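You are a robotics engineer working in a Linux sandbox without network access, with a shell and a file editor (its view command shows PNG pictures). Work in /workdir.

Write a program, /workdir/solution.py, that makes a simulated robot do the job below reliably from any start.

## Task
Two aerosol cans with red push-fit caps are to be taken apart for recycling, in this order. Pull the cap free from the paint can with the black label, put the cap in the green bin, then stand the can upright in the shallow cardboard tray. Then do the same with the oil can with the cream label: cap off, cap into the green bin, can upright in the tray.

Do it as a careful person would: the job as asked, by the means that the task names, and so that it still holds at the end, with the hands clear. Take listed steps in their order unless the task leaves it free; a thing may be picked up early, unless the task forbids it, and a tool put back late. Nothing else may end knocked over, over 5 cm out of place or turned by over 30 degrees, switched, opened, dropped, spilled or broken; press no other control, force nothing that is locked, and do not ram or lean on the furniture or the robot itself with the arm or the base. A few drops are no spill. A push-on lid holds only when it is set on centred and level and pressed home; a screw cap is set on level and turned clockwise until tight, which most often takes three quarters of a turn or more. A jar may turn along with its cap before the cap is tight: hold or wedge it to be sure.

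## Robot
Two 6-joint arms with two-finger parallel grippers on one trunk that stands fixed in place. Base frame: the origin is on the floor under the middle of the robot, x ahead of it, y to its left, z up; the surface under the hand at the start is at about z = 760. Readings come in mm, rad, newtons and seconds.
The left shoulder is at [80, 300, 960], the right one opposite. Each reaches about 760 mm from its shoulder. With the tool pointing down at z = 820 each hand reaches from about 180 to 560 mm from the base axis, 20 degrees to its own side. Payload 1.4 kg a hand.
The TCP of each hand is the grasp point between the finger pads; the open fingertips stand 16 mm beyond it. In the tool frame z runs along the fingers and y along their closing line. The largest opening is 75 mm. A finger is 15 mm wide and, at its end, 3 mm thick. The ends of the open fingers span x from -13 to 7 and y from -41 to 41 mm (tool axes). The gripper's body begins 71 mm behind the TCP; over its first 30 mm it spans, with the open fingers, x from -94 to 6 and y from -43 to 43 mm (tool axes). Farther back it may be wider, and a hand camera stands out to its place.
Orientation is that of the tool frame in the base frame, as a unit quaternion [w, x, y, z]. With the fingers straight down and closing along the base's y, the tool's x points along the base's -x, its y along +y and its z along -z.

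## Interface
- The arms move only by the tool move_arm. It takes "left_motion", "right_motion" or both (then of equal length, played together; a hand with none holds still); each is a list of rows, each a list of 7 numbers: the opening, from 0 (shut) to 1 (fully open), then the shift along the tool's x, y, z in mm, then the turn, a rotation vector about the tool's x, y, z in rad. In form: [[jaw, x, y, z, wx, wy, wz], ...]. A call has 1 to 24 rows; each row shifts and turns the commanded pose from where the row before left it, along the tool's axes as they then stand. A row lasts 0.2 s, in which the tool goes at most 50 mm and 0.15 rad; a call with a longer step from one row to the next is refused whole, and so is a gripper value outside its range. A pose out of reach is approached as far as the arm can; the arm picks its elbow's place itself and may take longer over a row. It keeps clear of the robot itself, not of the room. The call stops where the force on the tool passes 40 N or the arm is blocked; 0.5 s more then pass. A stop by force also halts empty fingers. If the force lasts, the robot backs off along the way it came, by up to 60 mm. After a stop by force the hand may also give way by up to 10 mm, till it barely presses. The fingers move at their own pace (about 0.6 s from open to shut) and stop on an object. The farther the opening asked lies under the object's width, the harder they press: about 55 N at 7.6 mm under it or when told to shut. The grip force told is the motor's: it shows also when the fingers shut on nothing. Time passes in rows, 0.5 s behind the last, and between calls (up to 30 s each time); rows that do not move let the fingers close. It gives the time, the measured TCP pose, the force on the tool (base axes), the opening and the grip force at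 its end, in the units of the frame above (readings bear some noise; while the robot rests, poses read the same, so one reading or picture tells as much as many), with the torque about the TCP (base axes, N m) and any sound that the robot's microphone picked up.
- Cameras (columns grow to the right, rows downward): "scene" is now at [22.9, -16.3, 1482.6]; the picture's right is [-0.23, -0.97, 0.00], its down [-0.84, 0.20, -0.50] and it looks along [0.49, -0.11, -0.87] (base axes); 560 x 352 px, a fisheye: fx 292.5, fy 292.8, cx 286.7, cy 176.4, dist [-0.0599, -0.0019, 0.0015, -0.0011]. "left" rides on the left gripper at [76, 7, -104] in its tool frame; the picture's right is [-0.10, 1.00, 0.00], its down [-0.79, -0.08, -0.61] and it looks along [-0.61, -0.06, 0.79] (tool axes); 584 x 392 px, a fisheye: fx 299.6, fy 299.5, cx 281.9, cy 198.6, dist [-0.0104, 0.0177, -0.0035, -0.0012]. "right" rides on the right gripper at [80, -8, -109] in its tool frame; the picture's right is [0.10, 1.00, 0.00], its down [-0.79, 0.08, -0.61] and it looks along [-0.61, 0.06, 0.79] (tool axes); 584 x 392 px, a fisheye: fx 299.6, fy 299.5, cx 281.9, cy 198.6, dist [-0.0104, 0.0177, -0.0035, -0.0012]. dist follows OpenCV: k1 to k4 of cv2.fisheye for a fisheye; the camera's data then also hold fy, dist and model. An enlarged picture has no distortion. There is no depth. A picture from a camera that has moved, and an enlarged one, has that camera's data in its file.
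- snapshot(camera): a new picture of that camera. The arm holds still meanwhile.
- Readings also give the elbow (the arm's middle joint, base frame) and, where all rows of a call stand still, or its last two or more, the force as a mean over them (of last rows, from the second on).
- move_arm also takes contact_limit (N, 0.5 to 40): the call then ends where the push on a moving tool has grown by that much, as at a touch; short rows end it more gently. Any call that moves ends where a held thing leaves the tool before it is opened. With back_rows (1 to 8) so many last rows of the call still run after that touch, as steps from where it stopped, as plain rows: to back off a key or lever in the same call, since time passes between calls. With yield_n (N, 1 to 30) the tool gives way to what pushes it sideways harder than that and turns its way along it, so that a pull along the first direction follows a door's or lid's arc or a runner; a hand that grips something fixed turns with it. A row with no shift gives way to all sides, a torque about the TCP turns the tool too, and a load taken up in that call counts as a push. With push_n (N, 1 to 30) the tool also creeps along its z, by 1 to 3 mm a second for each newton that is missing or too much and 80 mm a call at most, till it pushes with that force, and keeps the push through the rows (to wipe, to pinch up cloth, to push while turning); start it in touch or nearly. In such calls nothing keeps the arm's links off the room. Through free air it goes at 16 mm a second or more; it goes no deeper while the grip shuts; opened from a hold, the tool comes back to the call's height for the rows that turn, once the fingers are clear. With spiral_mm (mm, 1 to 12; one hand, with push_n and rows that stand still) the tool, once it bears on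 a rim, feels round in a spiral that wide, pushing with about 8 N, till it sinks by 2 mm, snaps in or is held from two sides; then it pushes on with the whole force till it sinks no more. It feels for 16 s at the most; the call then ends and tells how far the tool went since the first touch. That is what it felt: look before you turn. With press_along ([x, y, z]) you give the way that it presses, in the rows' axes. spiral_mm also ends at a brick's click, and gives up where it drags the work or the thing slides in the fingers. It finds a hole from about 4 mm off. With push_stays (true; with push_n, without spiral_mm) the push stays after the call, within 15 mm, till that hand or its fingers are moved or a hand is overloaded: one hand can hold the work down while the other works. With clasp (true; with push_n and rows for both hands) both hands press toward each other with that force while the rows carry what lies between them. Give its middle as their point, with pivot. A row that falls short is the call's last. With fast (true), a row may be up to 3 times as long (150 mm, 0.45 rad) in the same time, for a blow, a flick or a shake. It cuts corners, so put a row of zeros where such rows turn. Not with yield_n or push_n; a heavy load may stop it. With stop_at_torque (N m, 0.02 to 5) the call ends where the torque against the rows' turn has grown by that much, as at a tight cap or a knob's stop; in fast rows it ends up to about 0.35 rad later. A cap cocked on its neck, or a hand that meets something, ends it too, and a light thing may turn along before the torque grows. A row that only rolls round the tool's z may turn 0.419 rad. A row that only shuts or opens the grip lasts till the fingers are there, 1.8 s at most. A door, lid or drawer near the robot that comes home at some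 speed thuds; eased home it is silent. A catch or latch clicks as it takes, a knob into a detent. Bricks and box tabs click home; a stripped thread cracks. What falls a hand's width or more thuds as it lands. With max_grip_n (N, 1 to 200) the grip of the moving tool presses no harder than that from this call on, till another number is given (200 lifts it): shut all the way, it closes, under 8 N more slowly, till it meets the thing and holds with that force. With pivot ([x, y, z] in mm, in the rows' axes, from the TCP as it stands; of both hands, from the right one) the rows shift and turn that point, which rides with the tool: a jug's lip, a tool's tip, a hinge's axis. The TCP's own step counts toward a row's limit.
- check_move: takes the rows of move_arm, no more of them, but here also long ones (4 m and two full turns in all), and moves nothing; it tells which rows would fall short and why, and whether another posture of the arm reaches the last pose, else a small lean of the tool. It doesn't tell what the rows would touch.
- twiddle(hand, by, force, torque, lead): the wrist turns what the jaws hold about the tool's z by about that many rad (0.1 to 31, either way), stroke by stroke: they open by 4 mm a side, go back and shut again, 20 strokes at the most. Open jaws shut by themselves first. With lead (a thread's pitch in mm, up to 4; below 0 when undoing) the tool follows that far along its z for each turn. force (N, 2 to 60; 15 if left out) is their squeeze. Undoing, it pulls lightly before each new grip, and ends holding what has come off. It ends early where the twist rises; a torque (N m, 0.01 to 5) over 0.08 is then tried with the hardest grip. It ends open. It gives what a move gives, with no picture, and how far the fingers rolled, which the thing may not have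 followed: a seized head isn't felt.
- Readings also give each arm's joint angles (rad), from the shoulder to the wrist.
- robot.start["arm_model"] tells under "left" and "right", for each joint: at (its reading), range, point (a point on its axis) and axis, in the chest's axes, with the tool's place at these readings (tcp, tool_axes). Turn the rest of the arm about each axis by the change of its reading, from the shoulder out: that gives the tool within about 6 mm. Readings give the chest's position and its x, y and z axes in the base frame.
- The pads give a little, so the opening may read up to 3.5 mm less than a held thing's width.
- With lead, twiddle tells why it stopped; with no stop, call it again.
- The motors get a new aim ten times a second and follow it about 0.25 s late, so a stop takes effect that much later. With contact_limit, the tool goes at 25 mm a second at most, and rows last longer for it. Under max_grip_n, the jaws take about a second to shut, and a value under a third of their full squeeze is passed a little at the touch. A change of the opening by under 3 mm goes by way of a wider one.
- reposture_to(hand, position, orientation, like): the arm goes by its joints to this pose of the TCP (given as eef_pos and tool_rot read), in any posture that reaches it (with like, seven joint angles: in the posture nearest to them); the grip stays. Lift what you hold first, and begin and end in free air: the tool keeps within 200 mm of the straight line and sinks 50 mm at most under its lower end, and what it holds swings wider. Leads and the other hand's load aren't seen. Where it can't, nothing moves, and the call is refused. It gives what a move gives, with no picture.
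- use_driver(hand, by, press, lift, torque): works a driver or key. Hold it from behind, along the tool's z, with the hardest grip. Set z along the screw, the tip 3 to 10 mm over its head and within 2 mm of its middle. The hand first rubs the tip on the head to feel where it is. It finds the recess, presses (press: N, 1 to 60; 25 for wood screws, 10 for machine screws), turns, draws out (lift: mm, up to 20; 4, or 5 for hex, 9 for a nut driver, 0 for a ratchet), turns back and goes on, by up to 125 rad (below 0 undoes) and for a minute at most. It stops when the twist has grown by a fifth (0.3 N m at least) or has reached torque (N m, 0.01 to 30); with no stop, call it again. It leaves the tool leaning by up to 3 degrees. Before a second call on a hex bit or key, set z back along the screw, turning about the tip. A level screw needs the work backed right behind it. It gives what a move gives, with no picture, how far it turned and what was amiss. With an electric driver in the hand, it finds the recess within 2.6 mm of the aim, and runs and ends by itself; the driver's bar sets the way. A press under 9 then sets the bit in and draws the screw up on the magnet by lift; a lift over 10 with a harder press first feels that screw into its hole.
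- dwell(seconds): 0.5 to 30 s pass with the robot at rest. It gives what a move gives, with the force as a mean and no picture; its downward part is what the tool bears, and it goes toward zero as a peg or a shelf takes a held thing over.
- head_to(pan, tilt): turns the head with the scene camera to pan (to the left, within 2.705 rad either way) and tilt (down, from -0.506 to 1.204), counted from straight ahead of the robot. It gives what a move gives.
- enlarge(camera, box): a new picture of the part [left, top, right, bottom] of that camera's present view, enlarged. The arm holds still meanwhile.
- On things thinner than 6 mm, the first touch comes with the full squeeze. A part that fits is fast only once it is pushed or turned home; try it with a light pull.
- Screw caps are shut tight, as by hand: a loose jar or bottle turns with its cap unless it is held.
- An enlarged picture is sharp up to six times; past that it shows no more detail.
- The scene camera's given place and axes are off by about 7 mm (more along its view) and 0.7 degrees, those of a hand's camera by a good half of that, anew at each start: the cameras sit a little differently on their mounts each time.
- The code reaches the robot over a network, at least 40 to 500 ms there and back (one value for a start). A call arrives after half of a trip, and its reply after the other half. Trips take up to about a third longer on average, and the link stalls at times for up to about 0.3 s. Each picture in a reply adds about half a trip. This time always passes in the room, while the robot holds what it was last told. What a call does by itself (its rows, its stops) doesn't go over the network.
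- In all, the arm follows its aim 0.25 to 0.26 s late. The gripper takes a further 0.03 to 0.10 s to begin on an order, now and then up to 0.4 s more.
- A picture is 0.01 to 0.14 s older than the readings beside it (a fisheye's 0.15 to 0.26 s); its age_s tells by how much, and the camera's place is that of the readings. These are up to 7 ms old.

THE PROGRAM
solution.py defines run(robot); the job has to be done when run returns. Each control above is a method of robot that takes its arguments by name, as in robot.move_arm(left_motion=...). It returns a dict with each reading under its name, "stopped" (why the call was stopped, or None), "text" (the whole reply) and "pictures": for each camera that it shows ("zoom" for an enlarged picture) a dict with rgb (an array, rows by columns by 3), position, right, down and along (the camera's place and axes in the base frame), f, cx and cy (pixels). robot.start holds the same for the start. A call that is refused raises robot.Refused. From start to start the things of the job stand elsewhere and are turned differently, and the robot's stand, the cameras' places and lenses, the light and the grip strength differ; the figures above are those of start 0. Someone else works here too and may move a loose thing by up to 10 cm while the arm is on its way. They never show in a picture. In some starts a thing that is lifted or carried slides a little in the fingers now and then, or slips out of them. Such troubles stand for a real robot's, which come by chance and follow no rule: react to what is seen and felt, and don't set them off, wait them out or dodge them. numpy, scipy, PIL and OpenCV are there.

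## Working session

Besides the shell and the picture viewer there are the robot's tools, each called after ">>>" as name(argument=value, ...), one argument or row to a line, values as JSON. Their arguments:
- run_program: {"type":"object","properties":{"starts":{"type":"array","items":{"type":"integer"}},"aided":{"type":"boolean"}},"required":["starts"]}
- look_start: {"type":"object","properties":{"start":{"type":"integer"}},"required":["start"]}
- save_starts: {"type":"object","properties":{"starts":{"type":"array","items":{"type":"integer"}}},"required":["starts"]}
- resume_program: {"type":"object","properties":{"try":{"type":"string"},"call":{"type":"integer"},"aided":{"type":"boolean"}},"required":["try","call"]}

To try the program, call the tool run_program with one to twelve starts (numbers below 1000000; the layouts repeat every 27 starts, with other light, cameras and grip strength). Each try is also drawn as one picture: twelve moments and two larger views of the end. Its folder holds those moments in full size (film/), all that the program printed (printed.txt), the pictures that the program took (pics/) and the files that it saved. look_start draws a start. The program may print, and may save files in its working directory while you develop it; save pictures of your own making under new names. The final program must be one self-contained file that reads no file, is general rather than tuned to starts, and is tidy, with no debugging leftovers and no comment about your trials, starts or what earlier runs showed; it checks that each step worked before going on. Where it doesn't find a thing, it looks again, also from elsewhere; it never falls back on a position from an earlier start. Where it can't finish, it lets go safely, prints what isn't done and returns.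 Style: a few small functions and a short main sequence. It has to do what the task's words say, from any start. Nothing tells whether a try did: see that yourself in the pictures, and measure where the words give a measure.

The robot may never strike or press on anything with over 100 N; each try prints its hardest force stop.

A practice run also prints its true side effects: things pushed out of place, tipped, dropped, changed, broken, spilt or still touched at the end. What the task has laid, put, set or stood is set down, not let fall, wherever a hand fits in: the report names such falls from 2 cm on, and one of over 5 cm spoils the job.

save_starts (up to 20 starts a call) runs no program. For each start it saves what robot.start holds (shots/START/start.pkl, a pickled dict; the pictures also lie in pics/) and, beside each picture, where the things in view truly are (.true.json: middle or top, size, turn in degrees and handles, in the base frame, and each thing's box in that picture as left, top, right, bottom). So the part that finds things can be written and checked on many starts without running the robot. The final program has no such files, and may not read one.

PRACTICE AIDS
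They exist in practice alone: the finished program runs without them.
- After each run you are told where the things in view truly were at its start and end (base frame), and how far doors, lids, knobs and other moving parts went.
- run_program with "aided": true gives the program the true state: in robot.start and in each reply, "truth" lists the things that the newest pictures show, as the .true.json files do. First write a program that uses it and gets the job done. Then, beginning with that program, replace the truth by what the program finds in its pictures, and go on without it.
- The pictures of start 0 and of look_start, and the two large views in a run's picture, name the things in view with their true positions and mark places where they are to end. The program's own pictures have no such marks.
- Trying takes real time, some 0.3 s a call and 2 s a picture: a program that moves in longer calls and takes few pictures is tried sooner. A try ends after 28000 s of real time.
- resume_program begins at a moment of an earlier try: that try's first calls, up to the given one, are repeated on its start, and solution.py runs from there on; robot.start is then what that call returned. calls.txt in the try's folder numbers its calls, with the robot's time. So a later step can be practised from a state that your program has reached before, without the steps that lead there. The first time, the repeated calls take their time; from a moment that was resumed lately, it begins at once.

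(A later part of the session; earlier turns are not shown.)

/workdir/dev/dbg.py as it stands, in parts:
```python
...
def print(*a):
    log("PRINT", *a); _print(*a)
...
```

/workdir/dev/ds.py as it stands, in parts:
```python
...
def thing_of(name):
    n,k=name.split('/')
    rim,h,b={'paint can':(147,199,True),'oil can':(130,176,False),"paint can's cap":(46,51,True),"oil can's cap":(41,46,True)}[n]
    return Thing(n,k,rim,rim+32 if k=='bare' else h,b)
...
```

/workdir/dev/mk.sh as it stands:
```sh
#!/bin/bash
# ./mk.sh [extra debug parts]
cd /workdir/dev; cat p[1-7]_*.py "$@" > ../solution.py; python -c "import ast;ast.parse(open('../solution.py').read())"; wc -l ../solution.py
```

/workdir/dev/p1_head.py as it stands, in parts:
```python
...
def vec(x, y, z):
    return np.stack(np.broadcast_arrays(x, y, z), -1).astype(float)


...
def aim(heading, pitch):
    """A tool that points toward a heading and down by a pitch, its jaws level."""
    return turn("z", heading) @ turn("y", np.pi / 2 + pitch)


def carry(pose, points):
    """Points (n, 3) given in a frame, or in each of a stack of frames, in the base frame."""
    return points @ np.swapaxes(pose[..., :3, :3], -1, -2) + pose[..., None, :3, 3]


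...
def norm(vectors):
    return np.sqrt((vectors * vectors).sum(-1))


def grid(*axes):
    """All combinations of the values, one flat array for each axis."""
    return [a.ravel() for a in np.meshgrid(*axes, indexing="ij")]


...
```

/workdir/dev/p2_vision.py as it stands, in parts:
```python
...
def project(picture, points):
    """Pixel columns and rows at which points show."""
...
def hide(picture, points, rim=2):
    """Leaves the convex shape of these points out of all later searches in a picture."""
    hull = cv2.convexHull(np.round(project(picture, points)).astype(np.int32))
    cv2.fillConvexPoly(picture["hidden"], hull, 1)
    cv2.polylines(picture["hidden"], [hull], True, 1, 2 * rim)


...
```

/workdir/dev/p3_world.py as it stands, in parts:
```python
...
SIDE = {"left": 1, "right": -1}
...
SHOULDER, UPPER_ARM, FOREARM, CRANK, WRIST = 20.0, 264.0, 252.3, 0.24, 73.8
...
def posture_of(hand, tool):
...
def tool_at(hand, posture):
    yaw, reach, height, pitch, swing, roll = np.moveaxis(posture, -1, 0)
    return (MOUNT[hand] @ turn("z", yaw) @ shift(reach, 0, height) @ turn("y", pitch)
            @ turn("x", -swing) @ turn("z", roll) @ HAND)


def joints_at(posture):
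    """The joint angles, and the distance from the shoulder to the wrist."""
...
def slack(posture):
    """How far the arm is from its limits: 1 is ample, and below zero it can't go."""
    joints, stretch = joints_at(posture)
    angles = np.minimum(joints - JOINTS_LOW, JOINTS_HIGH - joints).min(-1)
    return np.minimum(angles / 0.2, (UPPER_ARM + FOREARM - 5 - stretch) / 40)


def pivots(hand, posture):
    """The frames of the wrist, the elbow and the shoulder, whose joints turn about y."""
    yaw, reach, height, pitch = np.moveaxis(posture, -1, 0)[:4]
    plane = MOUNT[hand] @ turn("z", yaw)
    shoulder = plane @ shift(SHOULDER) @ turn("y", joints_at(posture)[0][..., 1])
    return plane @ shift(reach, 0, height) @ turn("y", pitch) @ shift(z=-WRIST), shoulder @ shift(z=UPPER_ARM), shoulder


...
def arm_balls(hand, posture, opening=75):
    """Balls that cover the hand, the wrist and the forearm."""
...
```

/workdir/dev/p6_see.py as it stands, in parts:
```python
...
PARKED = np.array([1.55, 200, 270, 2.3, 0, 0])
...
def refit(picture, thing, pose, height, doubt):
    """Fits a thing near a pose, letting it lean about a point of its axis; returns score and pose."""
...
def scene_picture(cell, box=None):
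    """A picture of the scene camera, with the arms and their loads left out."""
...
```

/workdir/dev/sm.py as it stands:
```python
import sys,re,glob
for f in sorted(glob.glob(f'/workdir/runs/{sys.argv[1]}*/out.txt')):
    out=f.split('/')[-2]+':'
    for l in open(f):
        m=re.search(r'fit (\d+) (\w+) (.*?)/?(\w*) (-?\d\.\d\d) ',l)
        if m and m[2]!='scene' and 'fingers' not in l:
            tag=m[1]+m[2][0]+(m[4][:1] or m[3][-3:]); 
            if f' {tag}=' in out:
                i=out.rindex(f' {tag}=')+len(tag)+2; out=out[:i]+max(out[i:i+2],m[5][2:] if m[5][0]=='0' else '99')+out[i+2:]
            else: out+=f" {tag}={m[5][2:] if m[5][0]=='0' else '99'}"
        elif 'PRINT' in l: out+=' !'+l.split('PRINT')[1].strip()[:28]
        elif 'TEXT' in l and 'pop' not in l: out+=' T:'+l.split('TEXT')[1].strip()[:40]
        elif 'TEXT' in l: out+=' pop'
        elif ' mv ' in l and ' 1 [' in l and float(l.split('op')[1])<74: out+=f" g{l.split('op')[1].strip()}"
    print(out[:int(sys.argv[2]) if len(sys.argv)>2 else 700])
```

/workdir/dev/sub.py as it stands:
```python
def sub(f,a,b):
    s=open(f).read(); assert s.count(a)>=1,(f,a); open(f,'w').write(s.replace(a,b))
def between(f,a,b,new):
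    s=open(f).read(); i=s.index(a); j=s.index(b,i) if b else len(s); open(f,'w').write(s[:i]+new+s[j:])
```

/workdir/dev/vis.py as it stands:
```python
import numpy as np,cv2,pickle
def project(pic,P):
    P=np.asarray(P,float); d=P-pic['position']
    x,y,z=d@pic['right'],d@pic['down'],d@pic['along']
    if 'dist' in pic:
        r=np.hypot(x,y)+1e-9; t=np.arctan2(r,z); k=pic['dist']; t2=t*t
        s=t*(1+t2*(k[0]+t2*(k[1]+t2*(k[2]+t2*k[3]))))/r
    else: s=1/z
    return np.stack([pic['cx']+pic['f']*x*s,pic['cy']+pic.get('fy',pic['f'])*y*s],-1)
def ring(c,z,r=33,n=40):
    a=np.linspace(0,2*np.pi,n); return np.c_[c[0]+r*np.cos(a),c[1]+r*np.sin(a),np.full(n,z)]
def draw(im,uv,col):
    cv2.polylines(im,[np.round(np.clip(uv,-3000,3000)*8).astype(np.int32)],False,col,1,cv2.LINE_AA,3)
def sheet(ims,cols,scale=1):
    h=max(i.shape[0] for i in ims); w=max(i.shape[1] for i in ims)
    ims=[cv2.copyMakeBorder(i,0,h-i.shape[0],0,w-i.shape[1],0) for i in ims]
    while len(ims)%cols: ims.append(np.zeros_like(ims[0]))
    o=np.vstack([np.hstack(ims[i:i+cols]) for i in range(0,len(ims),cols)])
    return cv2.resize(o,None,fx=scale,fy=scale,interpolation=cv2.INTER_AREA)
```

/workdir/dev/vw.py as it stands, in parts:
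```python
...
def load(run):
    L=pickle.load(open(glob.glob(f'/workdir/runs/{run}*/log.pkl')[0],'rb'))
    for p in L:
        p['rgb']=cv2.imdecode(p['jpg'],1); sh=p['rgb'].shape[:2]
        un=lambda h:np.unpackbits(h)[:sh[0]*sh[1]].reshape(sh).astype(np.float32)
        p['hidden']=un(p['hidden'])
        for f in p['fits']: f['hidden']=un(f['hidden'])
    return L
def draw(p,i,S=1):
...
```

View /workdir/runs/020_start16/film.png

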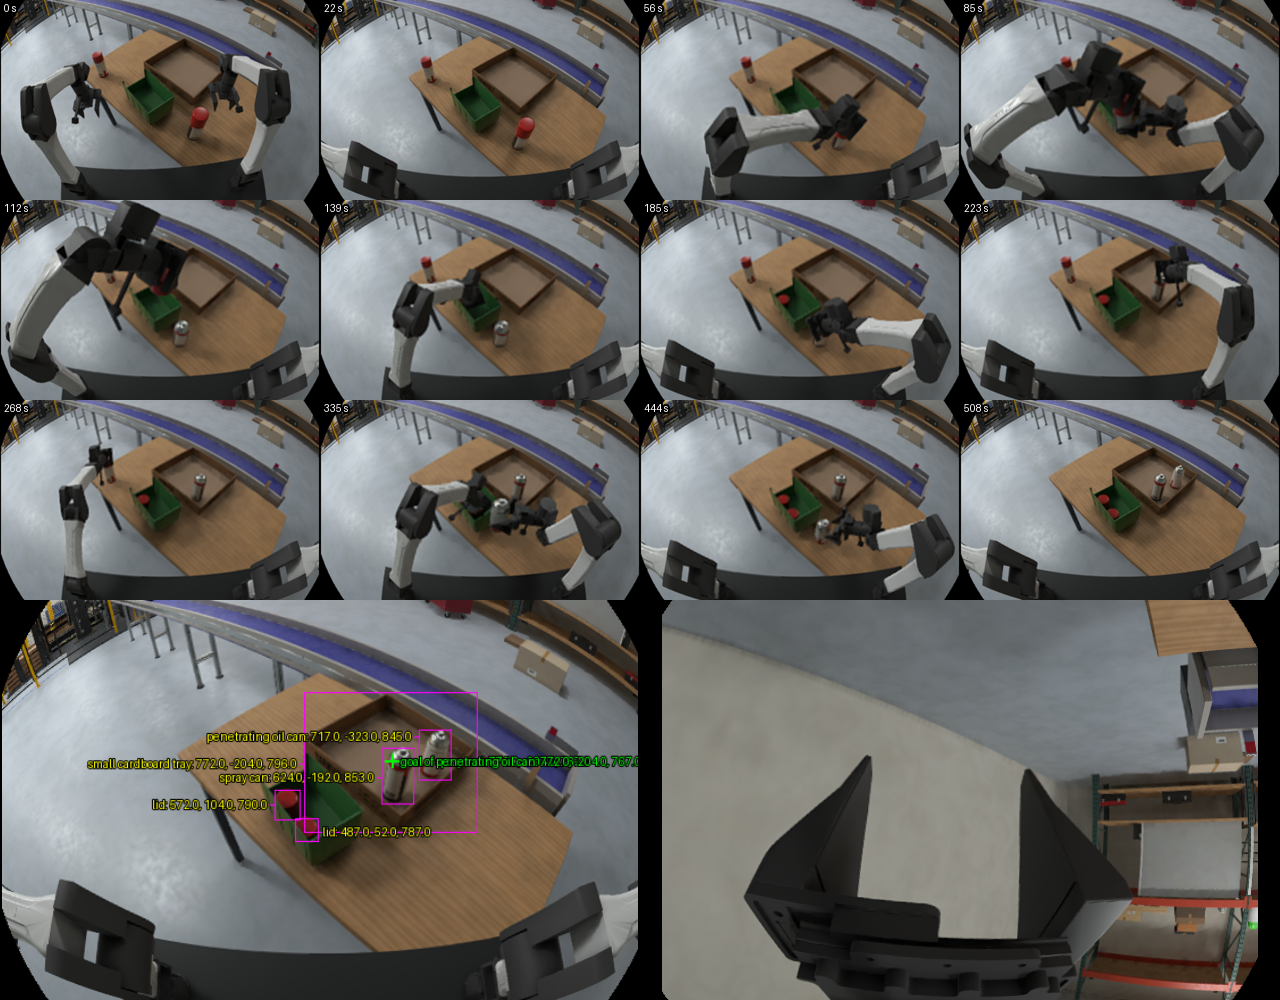

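```bash
cd /workdir/dev && cat > ed.py <<'E'
from sub import *
between('p6_see.py','''        balls = arm_balls(arm.hand, posture_of(arm.hand, arm.tool))
        sizes''','''        if arm.load:
            hide(picture, carry(arm.load.pose''','''        posture = posture_of(arm.hand, arm.tool)
        balls, shoulder = arm_balls(arm.hand, posture), pivots(arm.hand, posture)[2]
        centres = np.vstack([balls.centres, carry(shoulder, vec(0, 0, np.linspace(0, UPPER_ARM, 6)))])
        sizes = picture["f"] * np.r_[balls.radii + 8, [52] * 6] / norm(centres - picture["position"])
        for centre, size in zip(project(picture, centres), sizes):
            cv2.circle(picture["hidden"], centre.round().astype(int), int(size), 1, -1)
''')
between('p6_see.py','REACHING = ','SEEN = ','''SPREAD = np.array([1.55, 400, 250, 2.4, 0, 0])
REACHING = np.array([0.0, 380, 270, 2.1, 0, 0])
VIEWS = [(PARKED, 0.0), (SPREAD, 0.6), (SPREAD, -0.6), (REACHING, 0.7), (REACHING, -0.7)]
''')
E
python ed.py; ./mk.sh; cat > c6.py <<'E'
from ds import *
L=load('020_start7'); ims=[]
class A: pass
for i,post in((12,None),(14,None),(20,None),(20,SPREAD)):
    p=L[i]; p['hidden'][:]=0; c=A(); c.snapshot=lambda *a:p; c.arms=[]
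    for h in SIDE:
        a=A(); a.hand=h; a.tool=p['tools'][h] if post is None else tool_at(h,post*[SIDE[h],1,1,1,1,1]); a.load=None; c.arms.append(a)
    scene_picture(c); im=p['rgb'][:,:,::-1].copy(); im[p['hidden']>0,2]=255; ims.append(im[:352])
    if i==14: print(refit(p,thing_of('oil can/capped'),p['fits'][0]['pose'],88,4)[0])
print(tool_at('left',SPREAD)[:3,3],joints_at(SPREAD),slack(SPREAD))
cv2.imwrite('../pics/a.png',sheet(ims,2))
E
python c6.py
```

```text
1334 ../solution.py
0.36845437
[  70.   780.  1057.4] (array([1.6, 0.3, 1.3, 0.8, 0. , 0. ]), np.float64(449.077820909382)) 1.5555544772654486
```

View /workdir/pics/a.png

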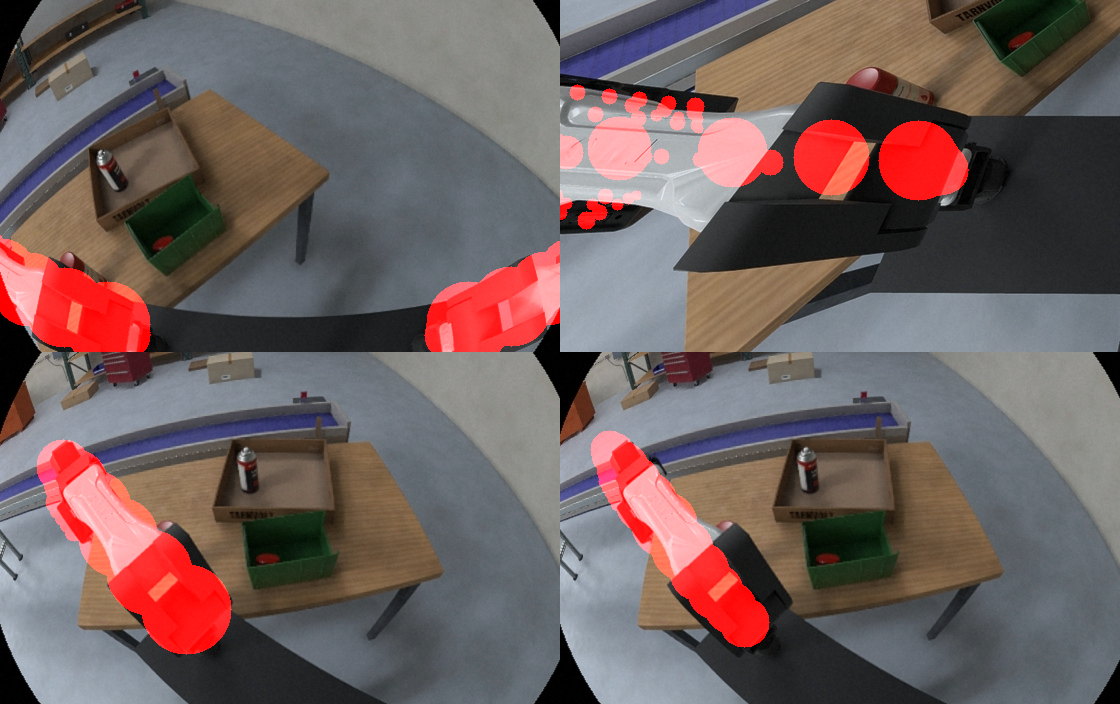

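```bash
cd /workdir/dev && cat > ed.py <<'E'
from sub import *
between('p6_see.py','''        sizes = picture["f"]''','''        if arm.load:
            hide(picture, carry(arm.load.pose''','''        for centre, radius in zip(centres, np.r_[balls.radii + 8, [54] * 6]):
            hide(picture, centre + radius * aim(*grid(np.arange(12) * np.pi / 6, np.linspace(-1.3, 1.3, 6)))[:, :3, 2])
''')
sub('p6_see.py','SPREAD = np.array([1.55,','SPREAD = np.array([1.85,')
E
python ed.py; ./mk.sh; python c6.py; ./mk.sh dbg.py
```

```text
1333 ../solution.py
0.7193382
[ -72.3  761.5 1057.4] (array([1.9, 0.3, 1.3, 0.8, 0. , 0. ]), np.float64(449.077820909382)) 1.5555544772654486
1415 ../solution.py
```

>>> run_program(
  starts=[2,3,4,5,6,7,9,10,11,12,14,24],
  aided=true,
)

```text
start 2: the program ran to its end; ended at 475 s after 211 calls; force stops 0; side effects: none; picture: runs/021_start2/film.png
truly, at the start (base frame, mm): spray can middle [477.0, -221.0, 849.0], turned -6.0 degrees; lid middle [477.0, -221.0, 933.0], turned -6.0 degrees; small cardboard tray middle [819.0, -144.0, 796.0], turned -47.0 degrees; penetrating oil can middle [581.0, 230.0, 841.0], turned 51.0 degrees; lid middle [581.0, 230.0, 913.0], turned 51.0 degrees; parts bin middle [445.0, -50.0, 822.0], turned 0.0 degrees
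truly, at the end (base frame, mm): spray can middle [659.0, -129.0, 853.0], turned 11.0 degrees; lid middle [413.0, 17.0, 790.0], turned -39.0 degrees; bin green top [449.0, -47.0, 764.0], turned 0.0 degrees; small cardboard tray middle [819.0, -144.0, 796.0], turned -47.0 degrees; penetrating oil can middle [735.0, -240.0, 845.0], turned 52.0 degrees; lid middle [414.0, -76.0, 787.0], turned 56.0 degrees
Both caps are in the bin and both cans stand in the tray.

start 3: the program ran to its end; ended at 414 s after 187 calls; force stops 0; side effects: none; picture: runs/021_start3/film.png
truly, at the start (base frame, mm): spray can middle [490.0, -426.0, 849.0], turned 175.0 degrees; lid middle [490.0, -426.0, 933.0], turned 175.0 degrees; bin green top [359.0, -134.0, 764.0], turned 161.0 degrees; small cardboard tray middle [776.0, -143.0, 796.0], turned -10.0 degrees; penetrating oil can middle [461.0, 182.0, 841.0], turned 43.0 degrees; lid middle [461.0, 182.0, 913.0], turned 43.0 degrees
truly, at the end (base frame, mm): spray can middle [676.0, -223.0, 853.0], turned -172.0 degrees; lid middle [347.0, -58.0, 790.0], turned 156.0 degrees; bin green top [359.0, -134.0, 764.0], turned 161.0 degrees; small cardboard tray middle [776.0, -143.0, 796.0], turned -10.0 degrees; penetrating oil can middle [679.0, -3.0, 845.0], turned 40.0 degrees; lid middle [316.0, -146.0, 787.0], turned 40.0 degrees
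Both caps are in the bin and both cans stand in the tray.

start 4: the program ran to its end; ended at 458 s after 188 calls; force stops 0; side effects: none; picture: runs/021_start4/film.png
truly, at the start (base frame, mm): spray can middle [374.0, -166.0, 849.0], turned -25.0 degrees; lid middle [374.0, -166.0, 933.0], turned -25.0 degrees; bin green top [390.0, 113.0, 764.0], turned 180.0 degrees; small cardboard tray middle [750.0, 100.0, 796.0], turned -90.0 degrees; penetrating oil can middle [502.0, 309.0, 841.0], turned -168.0 degrees; lid middle [502.0, 309.0, 913.0], turned -168.0 degrees; parts bin middle [390.0, 113.0, 822.0], turned 180.0 degrees
truly, at the end (base frame, mm): spray can middle [644.0, -12.0, 853.0], turned -79.0 degrees; lid middle [356.0, 181.0, 790.0], turned -54.0 degrees; small cardboard tray middle [750.0, 100.0, 796.0], turned -90.0 degrees; penetrating oil can middle [653.0, 218.0, 845.0], turned -163.0 degrees; lid middle [356.0, 84.0, 787.0], turned -169.0 degrees
Both caps are in the bin and both cans stand in the tray.

start 5: the program ran to its end; ended at 482 s after 192 calls; force stops 0; side effects: none; picture: runs/021_start5/film.png
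truly, at the start (base frame, mm): spray can middle [491.0, -541.0, 849.0], turned 62.0 degrees; lid middle [491.0, -541.0, 933.0], turned 62.0 degrees; bin green top [416.0, -173.0, 764.0], turned -5.0 degrees; small cardboard tray middle [781.0, -177.0, 796.0], turned 170.0 degrees; penetrating oil can middle [541.0, 153.0, 841.0], turned -36.0 degrees; lid middle [541.0, 153.0, 913.0], turned -36.0 degrees
truly, at the end (base frame, mm): spray can middle [651.0, -258.0, 853.0], turned 58.0 degrees; lid middle [380.0, -233.0, 790.0], turned 106.0 degrees; bin green top [416.0, -173.0, 764.0], turned -5.0 degrees; small cardboard tray middle [781.0, -177.0, 796.0], turned 170.0 degrees; penetrating oil can middle [676.0, -33.0, 845.0], turned -23.0 degrees; lid middle [381.0, -157.0, 787.0], turned -25.0 degrees
Both caps are in the bin and both cans stand in the tray.

start 6: the program ran to its end; ended at 987 s after 442 calls; force stops 0; side effects: lubricant can tipped; lubricant can on the floor; picture: runs/021_start6/film.png
truly, at the start (base frame, mm): spray can middle [481.0, -251.0, 849.0], turned 77.0 degrees; lid middle [481.0, -251.0, 933.0], turned 77.0 degrees; bin green top [463.0, -54.0, 764.0], turned 167.0 degrees; small cardboard tray middle [797.0, -221.0, 796.0], turned 98.0 degrees; penetrating oil can middle [589.0, 256.0, 841.0], turned 14.0 degrees; lid middle [589.0, 256.0, 913.0], turned 14.0 degrees; parts bin middle [463.0, -54.0, 822.0], turned 167.0 degrees
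truly, at the end (base frame, mm): spray can middle [704.0, -333.0, 853.0], turned 67.0 degrees; lid middle [448.0, 7.0, 790.0], turned 28.0 degrees; bin green top [465.0, -57.0, 764.0], turned 167.0 degrees; small cardboard tray middle [797.0, -221.0, 796.0], turned 98.0 degrees; penetrating oil can middle [950.0, 443.0, 33.0], turned 172.0 degrees; lid middle [424.0, -98.0, 787.0], turned 13.0 degrees; parts bin middle [465.0, -57.0, 822.0], turned 167.0 degrees
the oil can did not come to rest where it should
the oil can slipped out of the left hand
can't find the oil can
can't find the oil can
can't find the oil can
can't find the oil can
can't find the oil can
can't find the oil can
can't find the oil can
can't find the oil can
can't find the oil can
Not done: the oil can is not in the tray

start 7: the program ran to its end; ended at 659 s after 336 calls; force stops 0; side effects: lubricant can is still touched; picture: runs/021_start7/film.png
truly, at the start (base frame, mm): spray can middle [680.0, 139.0, 849.0], turned -73.0 degrees; lid middle [680.0, 139.0, 933.0], turned -73.0 degrees; bin green top [400.0, 308.0, 764.0], turned 45.0 degrees; small cardboard tray middle [656.0, 536.0, 796.0], turned -57.0 degrees; penetrating oil can middle [206.0, 566.0, 841.0], turned -3.0 degrees; lid middle [206.0, 566.0, 913.0], turned -3.0 degrees; parts bin middle [400.0, 308.0, 822.0], turned 45.0 degrees
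truly, at the end (base frame, mm): spray can middle [582.0, 597.0, 853.0], turned 1.0 degrees; lid middle [327.0, 330.0, 790.0], turned -26.0 degrees; small cardboard tray middle [657.0, 536.0, 796.0], turned -57.0 degrees; penetrating oil can middle [691.0, 227.0, 841.0], turned -20.0 degrees; lid middle [401.0, 266.0, 787.0], turned -5.0 degrees; parts bin middle [400.0, 308.0, 822.0], turned 45.0 degrees
the oil can did not come to rest where it should
the oil can did not come to rest where it should
the oil can did not come to rest where it should
the oil can did not come to rest where it should
the oil can did not come to rest where it should
the oil can did not come to rest where it should
the oil can did not come to rest where it should
the oil can did not come to rest where it should
the oil can did not come to rest where it should
the oil can did not come to rest where it should
the oil can did not come to rest where it should
the oil can did not come to rest where it should
the oil can did not come to rest where it should
the oil can did not come to rest where it should
Not done: the oil can is not in the tray

start 9: the program ran to its end; ended at 575 s after 285 calls; force stops 0; side effects: lubricant can tipped; picture: runs/021_start9/film.png
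truly, at the start (base frame, mm): spray can middle [487.0, -458.0, 849.0], turned 40.0 degrees; lid middle [487.0, -458.0, 933.0], turned 40.0 degrees; bin green top [405.0, -114.0, 764.0], turned 171.0 degrees; small cardboard tray middle [761.0, -85.0, 796.0], turned -88.0 degrees; penetrating oil can middle [387.0, 106.0, 841.0], turned 171.0 degrees; lid middle [387.0, 106.0, 913.0], turned 171.0 degrees; parts bin middle [405.0, -114.0, 822.0], turned 171.0 degrees
truly, at the end (base frame, mm): spray can middle [643.0, -212.0, 853.0], turned 42.0 degrees; lid middle [383.0, -49.0, 790.0], turned 39.0 degrees; bin green top [409.0, -112.0, 764.0], turned 170.0 degrees; small cardboard tray middle [761.0, -85.0, 796.0], turned -88.0 degrees; penetrating oil can middle [728.0, -24.0, 797.0], turned -107.0 degrees; lid middle [363.0, -161.0, 787.0], turned -155.0 degrees
the oil can did not come to rest where it should
the oil can did not come to rest where it should
the oil can did not come to rest where it should
the oil can slipped out of the left hand
no free hand can grip the oil can
no free hand can grip the oil can
no free hand can grip the oil can
no free hand can grip the oil can
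no free hand can grip the oil can
no free hand can grip the oil can
no free hand can grip the oil can
Not done: the oil can is not in the tray

start 10: the program ran to its end; ended at 431 s after 178 calls; force stops 0; side effects: none; picture: runs/021_start10/film.png
truly, at the start (base frame, mm): spray can middle [395.0, -459.0, 849.0], turned 36.0 degrees; lid middle [395.0, -459.0, 933.0], turned 36.0 degrees; bin green top [380.0, -239.0, 764.0], turned 178.0 degrees; small cardboard tray middle [710.0, -39.0, 796.0], turned -5.0 degrees; penetrating oil can middle [425.0, 55.0, 841.0], turned -41.0 degrees; lid middle [425.0, 55.0, 913.0], turned -41.0 degrees; parts bin middle [380.0, -239.0, 822.0], turned 178.0 degrees
truly, at the end (base frame, mm): spray can middle [615.0, -111.0, 853.0], turned 48.0 degrees; lid middle [348.0, -172.0, 790.0], turned 48.0 degrees; bin green top [382.0, -238.0, 764.0], turned 178.0 degrees; small cardboard tray middle [710.0, -39.0, 796.0], turned -5.0 degrees; penetrating oil can middle [601.0, 6.0, 845.0], turned -87.0 degrees; lid middle [344.0, -286.0, 787.0], turned -87.0 degrees
Both caps are in the bin and both cans stand in the tray.

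start 11: the program ran to its end; ended at 417 s after 181 calls; force stops 0; side effects: none; picture: runs/021_start11/film.png
truly, at the start (base frame, mm): spray can middle [364.0, -223.0, 849.0], turned 25.0 degrees; lid middle [364.0, -223.0, 933.0], turned 25.0 degrees; bin green top [390.0, 133.0, 764.0], turned 9.0 degrees; small cardboard tray middle [754.0, 19.0, 796.0], turned 73.0 degrees; penetrating oil can middle [501.0, 397.0, 841.0], turned 19.0 degrees; lid middle [501.0, 397.0, 913.0], turned 19.0 degrees; parts bin middle [390.0, 133.0, 822.0], turned 9.0 degrees
truly, at the end (base frame, mm): spray can middle [621.0, -48.0, 853.0], turned -18.0 degrees; lid middle [346.0, 184.0, 790.0], turned 3.0 degrees; bin green top [390.0, 133.0, 764.0], turned 9.0 degrees; small cardboard tray middle [754.0, 19.0, 796.0], turned 73.0 degrees; penetrating oil can middle [657.0, 172.0, 845.0], turned -19.0 degrees; lid middle [358.0, 107.0, 787.0], turned 9.0 degrees
Both caps are in the bin and both cans stand in the tray.

start 12: the program ran to its end; ended at 418 s after 181 calls; force stops 0; side effects: none; picture: runs/021_start12/film.png
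truly, at the start (base frame, mm): spray can middle [536.0, -138.0, 849.0], turned -110.0 degrees; lid middle [536.0, -138.0, 933.0], turned -110.0 degrees; bin green top [420.0, 88.0, 764.0], turned -19.0 degrees; small cardboard tray middle [740.0, 163.0, 796.0], turned -90.0 degrees; penetrating oil can middle [459.0, 427.0, 841.0], turned -97.0 degrees; lid middle [459.0, 427.0, 913.0], turned -97.0 degrees; parts bin middle [420.0, 88.0, 822.0], turned -19.0 degrees
truly, at the end (base frame, mm): spray can middle [639.0, 46.0, 853.0], turned -106.0 degrees; lid middle [415.0, 168.0, 790.0], turned -157.0 degrees; bin green top [421.0, 89.0, 764.0], turned -20.0 degrees; small cardboard tray middle [740.0, 163.0, 796.0], turned -90.0 degrees; penetrating oil can middle [611.0, 264.0, 845.0], turned -63.0 degrees; lid middle [378.0, 73.0, 787.0], turned -131.0 degrees
Both caps are in the bin and both cans stand in the tray.

start 14: the program ran to its end; ended at 475 s after 206 calls; force stops 0; side effects: none; picture: runs/021_start14/film.png
truly, at the start (base frame, mm): spray can middle [344.0, -201.0, 849.0], turned 155.0 degrees; lid middle [344.0, -201.0, 933.0], turned 155.0 degrees; bin green top [477.0, 78.0, 764.0], turned 123.0 degrees; small cardboard tray middle [749.0, -292.0, 796.0], turned 141.0 degrees; penetrating oil can middle [612.0, 214.0, 841.0], turned -71.0 degrees; lid middle [612.0, 214.0, 913.0], turned -71.0 degrees; parts bin middle [477.0, 78.0, 822.0], turned 123.0 degrees
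truly, at the end (base frame, mm): spray can middle [668.0, -332.0, 853.0], turned 145.0 degrees; lid middle [556.0, 88.0, 790.0], turned -72.0 degrees; small cardboard tray middle [749.0, -292.0, 796.0], turned 141.0 degrees; penetrating oil can middle [680.0, -226.0, 845.0], turned -160.0 degrees; lid middle [449.0, 103.0, 787.0], turned -112.0 degrees
Both caps are in the bin and both cans stand in the tray.

start 24: the program ran to its end; ended at 739 s after 346 calls; force stops 0; side effects: lubricant can is still touched; picture: runs/021_start24/film.png
truly, at the start (base frame, mm): spray can middle [399.0, -431.0, 849.0], turned -40.0 degrees; lid middle [399.0, -431.0, 933.0], turned -40.0 degrees; bin green top [478.0, -121.0, 764.0], turned 16.0 degrees; small cardboard tray middle [828.0, -173.0, 796.0], turned 170.0 degrees; penetrating oil can middle [550.0, 201.0, 841.0], turned -56.0 degrees; lid middle [550.0, 201.0, 913.0], turned -56.0 degrees; parts bin middle [478.0, -121.0, 822.0], turned 16.0 degrees
truly, at the end (base frame, mm): spray can middle [682.0, -258.0, 853.0], turned -52.0 degrees; lid middle [423.0, -64.0, 790.0], turned -23.0 degrees; bin green top [476.0, -122.0, 764.0], turned 16.0 degrees; small cardboard tray middle [822.0, -165.0, 796.0], turned 172.0 degrees; penetrating oil can middle [743.0, 154.0, 842.0], turned -27.0 degrees; lid middle [456.0, -163.0, 802.0], turned -29.0 degrees; parts bin middle [476.0, -122.0, 822.0], turned 16.0 degrees
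the oil can did not come to rest where it should
the oil can did not come to rest where it should
the oil can did not come to rest where it should
the oil can did not come to rest where it should
the left arm stopped: stopped in row 7 (left hand): the arm was blocked; the commanded pose is now the measured one
the oil can did not come to rest where it should
the oil can did not come to rest where it should
the oil can did not come to rest where it should
the oil can did not come to rest where it should
the oil can did not come to rest where it should
the oil can did not come to rest where it should
the oil can did not come to rest where it should
the oil can did not come to rest where it should
the oil can did not come to rest where it should
Not done: the oil can is not in the tray
```

```bash
cd /workdir/dev; python sm.py 021 330 | sed 's/ 1zc.*pop.*pop/ ../' | cut -c1-200; for s in 7 24; do echo == $s; awk '/hand_over/{c++} c==2{print; n++} /did not come/{exit}' ../runs/021_start$s/out.txt | tail -n +4 | cut -c1-135; done
```

```text
021_start10: 1zc=73 2zc=72 3rc=99 4rc=79 g63.6 5lc=55 6lc=52 g64.6 pop 7rbin=92 9rb=58 10rb=62 g64.3 13zb=55 14zc=72 15rc=87 16rc=72 g64.3 17lc=62 T:['left hand out of reach, approached as  T:['left h
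021_start11: 1zc=71 2zc=78 3rc=74 4rc=74 g63.8 5lc=58 6lc=53 g64.1 pop 7rbin=86 9rb=53 10rb=52 g64.4 13zb=57 14zc=77 15lc=94 16lc=79 g64.1 17rc=52 T:['right hand out of reach, approached as T:['right 
021_start12: .. 19lbin=97 21lb=48 22lb=45 g64.4 25zb=56 26zb=40 !Both caps are in the bin and
021_start14: .. 19lbin=94 21lb=39 22lb=45 g65.5 23rb=47 24rb=48 g63.7 27zb=59 28zb=56 !Both caps are in the bin and
021_start2: .. 20lbin=99 22lb=33 23lb=45 g64.5 24rb=50 25rb=46 26rb=52 g63.8 29zb=56 30zb=59 !Both caps are in the bin and
021_start24: .. 19lbin=84 21lb=34 22lb=35 g65.5 !the oil can did not come to  25zb=38 !the oil can did not come to  28zb=38 !the oil can did not come to  31zb=38 !the oil can did no
021_start3: .. 19lbin=97 21lb=35 22lb=31 g64.5 25zb=52 26zb=43 !Both caps are in the bin and
021_start4: .. 19lbin=85 21lb=38 22lb=50 g65.1 25zb=59 26zb=59 !Both caps are in the bin and
021_start5: .. 20lbin=86 22lb=34 23lb=34 g64.8 26zb=41 27zb=35 !Both caps are in the bin and
021_start6: .. 20lbin=86 22lb=40 23lb=45 g62.7 !the oil can did not come to  !the oil can slipped out of t T:['heard: thud'] 25zb=57 28zb=14 30zb=15 !can't find the oil can 
021_start7: .. 19lbin=99 21lb=45 22lb=39 g65.2 !the oil can did not come to  25zb=61 !the oil can did not come to  28zb=61 !the oil can did not come to  31zb=60 !the oil can did not
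021_start9: .. 19lbin=86 21lb=37 22lb=36 g63.9 !the oil can did not come to  25zb=45 !the oil can did not come to  28zb=45 !the oil can did not come to  31zb=45 T:['stopped in row 7
== 7
 314.1 grasp left oil can [ 502.  122. 1001.]p35 [  3.   0. 104.]p35
 318.8    mv l 16 [ 283.   448.3 1082.7] off [ 1.6 -1.5 -2.7] [-0.  -0.1 -0.6] F [-1.  0.  3.] op 75.1
 322.6    mv l 16 [ 437.8  186.1 1057.5] off [ 2.8 -2.9  3.3] [-0.4 -1.  -0.5] F [-2.  0. -3.] op 75.1
 322.6   fit 21 left oil can/bare 0.45 [ 21.   -8.5 -14.3  -1.2  -1.6]
 322.6   fit 21 left oil can/bare 0.44 [ 18.9  -8.5 -13.4  -1.1  -2.5]
 326.5    mv l 12 [ 485.3  126.8 1014.7] off [ 1.6 -1.4  0. ] [-0.3 -0.4  0.5] F [-2.  1. -0.] op 75.1
 326.5   fit 22 left oil can/bare 0.39 [-2.  -0.5  3.   0.1  1.4]
 326.5   fit 22 left oil can/bare 0.39 [-1.9 -0.6  2.9  0.1  1.4]
 329.3    mv l 6 [ 497.3  118.6 1006.7] off [ 0.1 -4.7 -4.6] [-0.1  0.8 -0.1] F [-3.  2. -1.] op 74.8
 330.7    mv l 4 [ 499.2  117.  1004.7] off [-3.3 -6.4 -7.2] [-0.2  1.2 -1. ] F [-1.  4.  1.] op 74.8
 332.0    mv l 4 [ 499.   116.7 1004.6] off [-6.6 -7.7 -9.7] [-0.3  1.6 -1.7] F [-0.  3.  1.] op 74.8
 333.4    mv l 4 [ 499.3  116.1 1003.8] off [-10.1  -8.5 -11.4] [-0.4  2.4 -2. ] F [2. 2. 3.] op 74.8
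 335.2    mv l 6 [507.9 107.3 996.3] off [ -9.6 -13.5 -18. ] [-0.3  3.2 -1.9] F [-5.  6.  2.] op 74.8
 336.5    mv l 4 [509.6 104.8 993.4] off [-10.8 -16.  -21.8] [-0.4  3.8 -1.8] F [-3.  7.  4.] op 74.5
 337.9    mv l 4 [509.8 103.6 991.7] off [-12.2 -17.4 -23.8] [-0.1  4.1 -2. ] F [-2.  8.  6.] op 74.5
 339.3    mv l 4 [510.4 103.  991.1] off [-14.2 -18.1 -25.3] [ 0.2  4.2 -2.2] F [-4.  7.  5.] op 74.5
 340.7    mv l 1 [508.2  99.4 989.1] off [-12.  -14.5 -23.3] [ 0.2  3.8 -1.8] F [-4.  8.  3.] op 65.2
 342.7    mv l 7 [510.3 101.2 994.1] off [11.1 -6.  25.5] [-2.1 -5.  -0. ] F [-3.  2. -3.] op 65.2
 344.4    mv r 6 [513.4 118.1 927.7] off [-1.9  1.2 -0.5] [-0.2  0.2  0.2] F [ 0. -1.  0.] op 62.9
 345.4    mv r 1 [512.9 117.8 927.7] off [-1.4  1.5 -0.5] [-0.3  0.3  0.1] F [-2. -1.  0.] op 75.1
 347.8    mv r 9 [501.4  18.4 920.6] off [-1.3 -3.5  7.3] [ 0.1 -0.8 -0.3] F [ 3.  2. -1.] op 75.1
 353.1    mv r 20 [ 383.1 -388.8  998.5] off [-0.9 -0.8  2.8] [-0.1 -0.2 -0.1] F [ 1. -1. -2.] op 75.1
 357.8    mv r 20 [  68.3 -594.6 1084.7] off [-2.2 -0.3  1.5] [ 0.  -0.1 -0.1] F [ 0.  2. -2.] op 75.1
 364.3    mv l 22 [659.2 461.7 985.6] off [ 9.   3.8 22.6] [ 1.  -4.2 -0.1] F [-6. -2. -5.] op 65.2
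 366.4   fit 23 scene tray/ 0.42 [653.8 535.8  33.7]
 366.4 stand left [656. 461. 871.]p35
 366.4 set_down left [656. 461. 871.]p35
 368.8    mv l 7 [655.9 462.5 961.8] off [ 9.   2.2 16.4] [ 0.5 -3.9 -0.2] F [ 0.  1. -1.] op 65.2
 370.7    mv l 7 [654.7 461.3 931.7] off [10.3  1.9 16.5] [ 0.4 -3.8 -0.3] F [ 1.  1. -1.] op 65.2
 372.7    mv l 7 [654.5 460.8 901.8] off [11.7  2.1 16.4] [ 0.3 -3.9 -0.3] F [-0.  0. -0.] op 65.2
 374.2    mv l 5 [660.4 463.3 896.6] off [ 7.3 -0.1  5.5] [-0.4 -2.4 -0.3] F [ 0. -0.  1.] op 65.0
 375.8    mv l 5 [661.1 463.2 896.2] off [ 2.2 -2.3 -5. ] [-0.9 -0.5 -0.3] F [-0. -0.  2.] op 65.0
 377.4    mv l 5 [661.  462.9 895.5] off [ -2.8  -4.2 -14.8] [-1.5  1.5 -0.3] F [0. 0. 4.] op 65.0
 377.4 PRINT the oil can did not come to rest where it should
== 24
 340.1    mv r 17 [ 557.9  -15.9 1061.3] off [ 1.9  1.4 39.3] [ 1.9 -5.8 -0.1] F [ 0. -1. -4.] op 63.6
 344.2    mv r 17 [437.8 132.6 964. ] off [ 5.5 -0.3 26.7] [ 3.7 -3.6 -0.7] F [-0.  0. -2.] op 63.6
 344.2 grasp left oil can [ 433.  121. 1026.]p17 [  4.   0. 105.]p15
 349.9    mv l 20 [ 265.2  453.8 1049.2] off [ 1.1 -0.5  3.2] [ 0.  -0.3 -0.8] F [-1. -1. -2.] op 75.1
 354.6    mv l 20 [ 410.7  222.6 1054.8] off [ 0.5 -3.   1.9] [-0.5 -0.3 -0.1] F [-1. -3. -1.] op 75.1
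 354.6   fit 21 left oil can/bare 0.34 [ 10.5  -0.2 -19.6   3.   -2.5]
 354.6   fit 21 left oil can/bare 0.34 [ 10.   -0.3 -19.6   3.2  -2.7]
 358.8    mv l 11 [ 429.1  153.8 1017.6] off [-3. -2.  2.] [ 0.4 -0.6  0.2] F [4. 3. 0.] op 75.1
 360.3    mv l 4 [ 426.3  155.1 1019.5] off [-3.8 -2.2  0.2] [ 0.5 -0.2  0.1] F [3. 2. 1.] op 75.1
 360.3   fit 22 left oil can/bare 0.35 [-1.2 -3.4  5.5 -0.1 -1.4]
 360.3   fit 22 left oil can/bare 0.35 [-1.3 -3.2  5.6 -0.2 -1.4]
 363.3    mv l 6 [ 430.1  140.1 1017.6] off [-7.3 -8.6 -0.6] [-0.1  0.6 -1.1] F [4. 4. 0.] op 74.7
 364.8    mv l 4 [ 430.7  137.4 1017.6] off [-11.4 -12.2  -1.3] [-0.7  1.7 -2.2] F [3. 5. 1.] op 74.7
 366.5    mv l 5 [ 430.5  134.  1019.3] off [-15.4 -12.5  -3.8] [-1.2  3.3 -3. ] F [3. 5. 3.] op 74.7
 368.2    mv l 5 [ 429.9  133.8 1018.7] off [-18.7 -12.6  -5.7] [-1.7  4.8 -3.2] F [-1.  2.  0.] op 74.7
 370.2    mv l 6 [ 429.7  113.2 1019.7] off [-17.  -13.  -13.4] [-0.3  5.1 -3. ] F [2. 6. 4.] op 74.7
 371.7    mv l 4 [ 430.6  111.9 1012.8] off [-16.3 -12.1 -14.2] [ 0.1  4.7 -2.2] F [-1.  4.  2.] op 74.7
 373.3    mv l 1 [ 431.4  111.2 1012.4] off [-17.1 -11.4 -13.8] [-0.1  4.9 -2.5] F [-0.  3.  2.] op 65.5
 375.2    mv l 6 [ 433.8  112.1 1016.4] off [ 5.3 -1.8 15. ] [-0.3 -3.4  0.3] F [-1.  1. -2.] op 65.5
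 377.1    mv r 6 [439.7 124.5 950.5] off [-1.2  0.8 -1.7] [-0.3  0.5  0.1] F [2. 1. 1.] op 63.6
 378.6    mv r 1 [440.1 124.2 950.5] off [-1.6  1.1 -1.7] [-0.3  0.5  0.2] F [ 1. -0. -0.] op 75.1
 381.2    mv r 9 [376.6  39.  940.7] off [1.1 0.7 7.4] [ 0.6 -0.4  0. ] F [ 2.  2. -2.] op 75.1
 386.4    mv r 18 [ 329.5 -367.6 1022.7] off [0.6 1.4 4.8] [ 0.2 -0.3 -0.4] F [ 0.  1. -2.] op 75.1
 390.7    mv r 18 [  66.4 -593.3 1085.2] off [-0.3 -1.6  1. ] [-0.3 -0.2 -0.3] F [ 0.  2. -3.] op 75.1
 396.5    mv l 18 [698.4 -57.4 992.9] off [ 2.8 -6.1 35.4] [-2.5 -4.4 -0.1] F [-11.   6.  -5.] op 65.5
 398.9   fit 23 scene tray/ 0.44 [ 815.8 -158.2   81. ]
 398.9 stand left [694. -60. 872.]p15
 398.9 set_down left [694. -60. 872.]p15
 401.7    mv l 7 [693.7 -59.3 965.5] off [ 3.2 -6.5 32.8] [-2.2 -4.3 -0.4] F [-3.  2. -2.] op 65.5
 403.8    mv l 7 [696.  -60.1 942.8] off [ 1.2 -6.3 25.5] [-1.6 -2.9 -0.7] F [ 6. -3. -1.] op 65.5
 405.9    mv l 7 [695.8 -60.  925.1] off [-0.6 -6.1 13.2] [-1.2 -1.8 -1. ] F [ 2. -1. -0.] op 65.5
 408.0    mv l 7 [693.6 -59.8 903.1] off [-0.1 -6.2  5.2] [-1.  -1.1 -1. ] F [-2.  1.  1.] op 65.5
 409.7    mv l 5 [695.6 -62.3 901.5] off [-1.7 -3.7 -9.3] [-0.2  0.3 -0.6] F [-7.  5.  3.] op 65.5
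 411.4    mv l 5 [696.8 -62.5 900.9] off [ -4.5  -1.  -23.3] [ 0.7  2.1 -0.2] F [-7.  4.  3.] op 65.5
 411.4 PRINT the oil can did not come to rest where it should
```

```bash
cd /workdir/dev && cat > vs.py <<'E'
import sys
from vw import *
ims=[]
for a in sys.argv[1:]:
    run,idx=a.split(':'); L=load(run)
    ims+=[draw(L[int(i)],i,1.5)[:480,170:700] for i in idx.split(',')]
cv2.imwrite('/workdir/pics/a.png',sheet(ims,4,.9))
E
python vs.py 021_start7:21,22 021_start24:21,22 021_start9:21,22 021_start6:22,23 021_start3:21,22 021_start5:22,23
```

```text
(no output)
```

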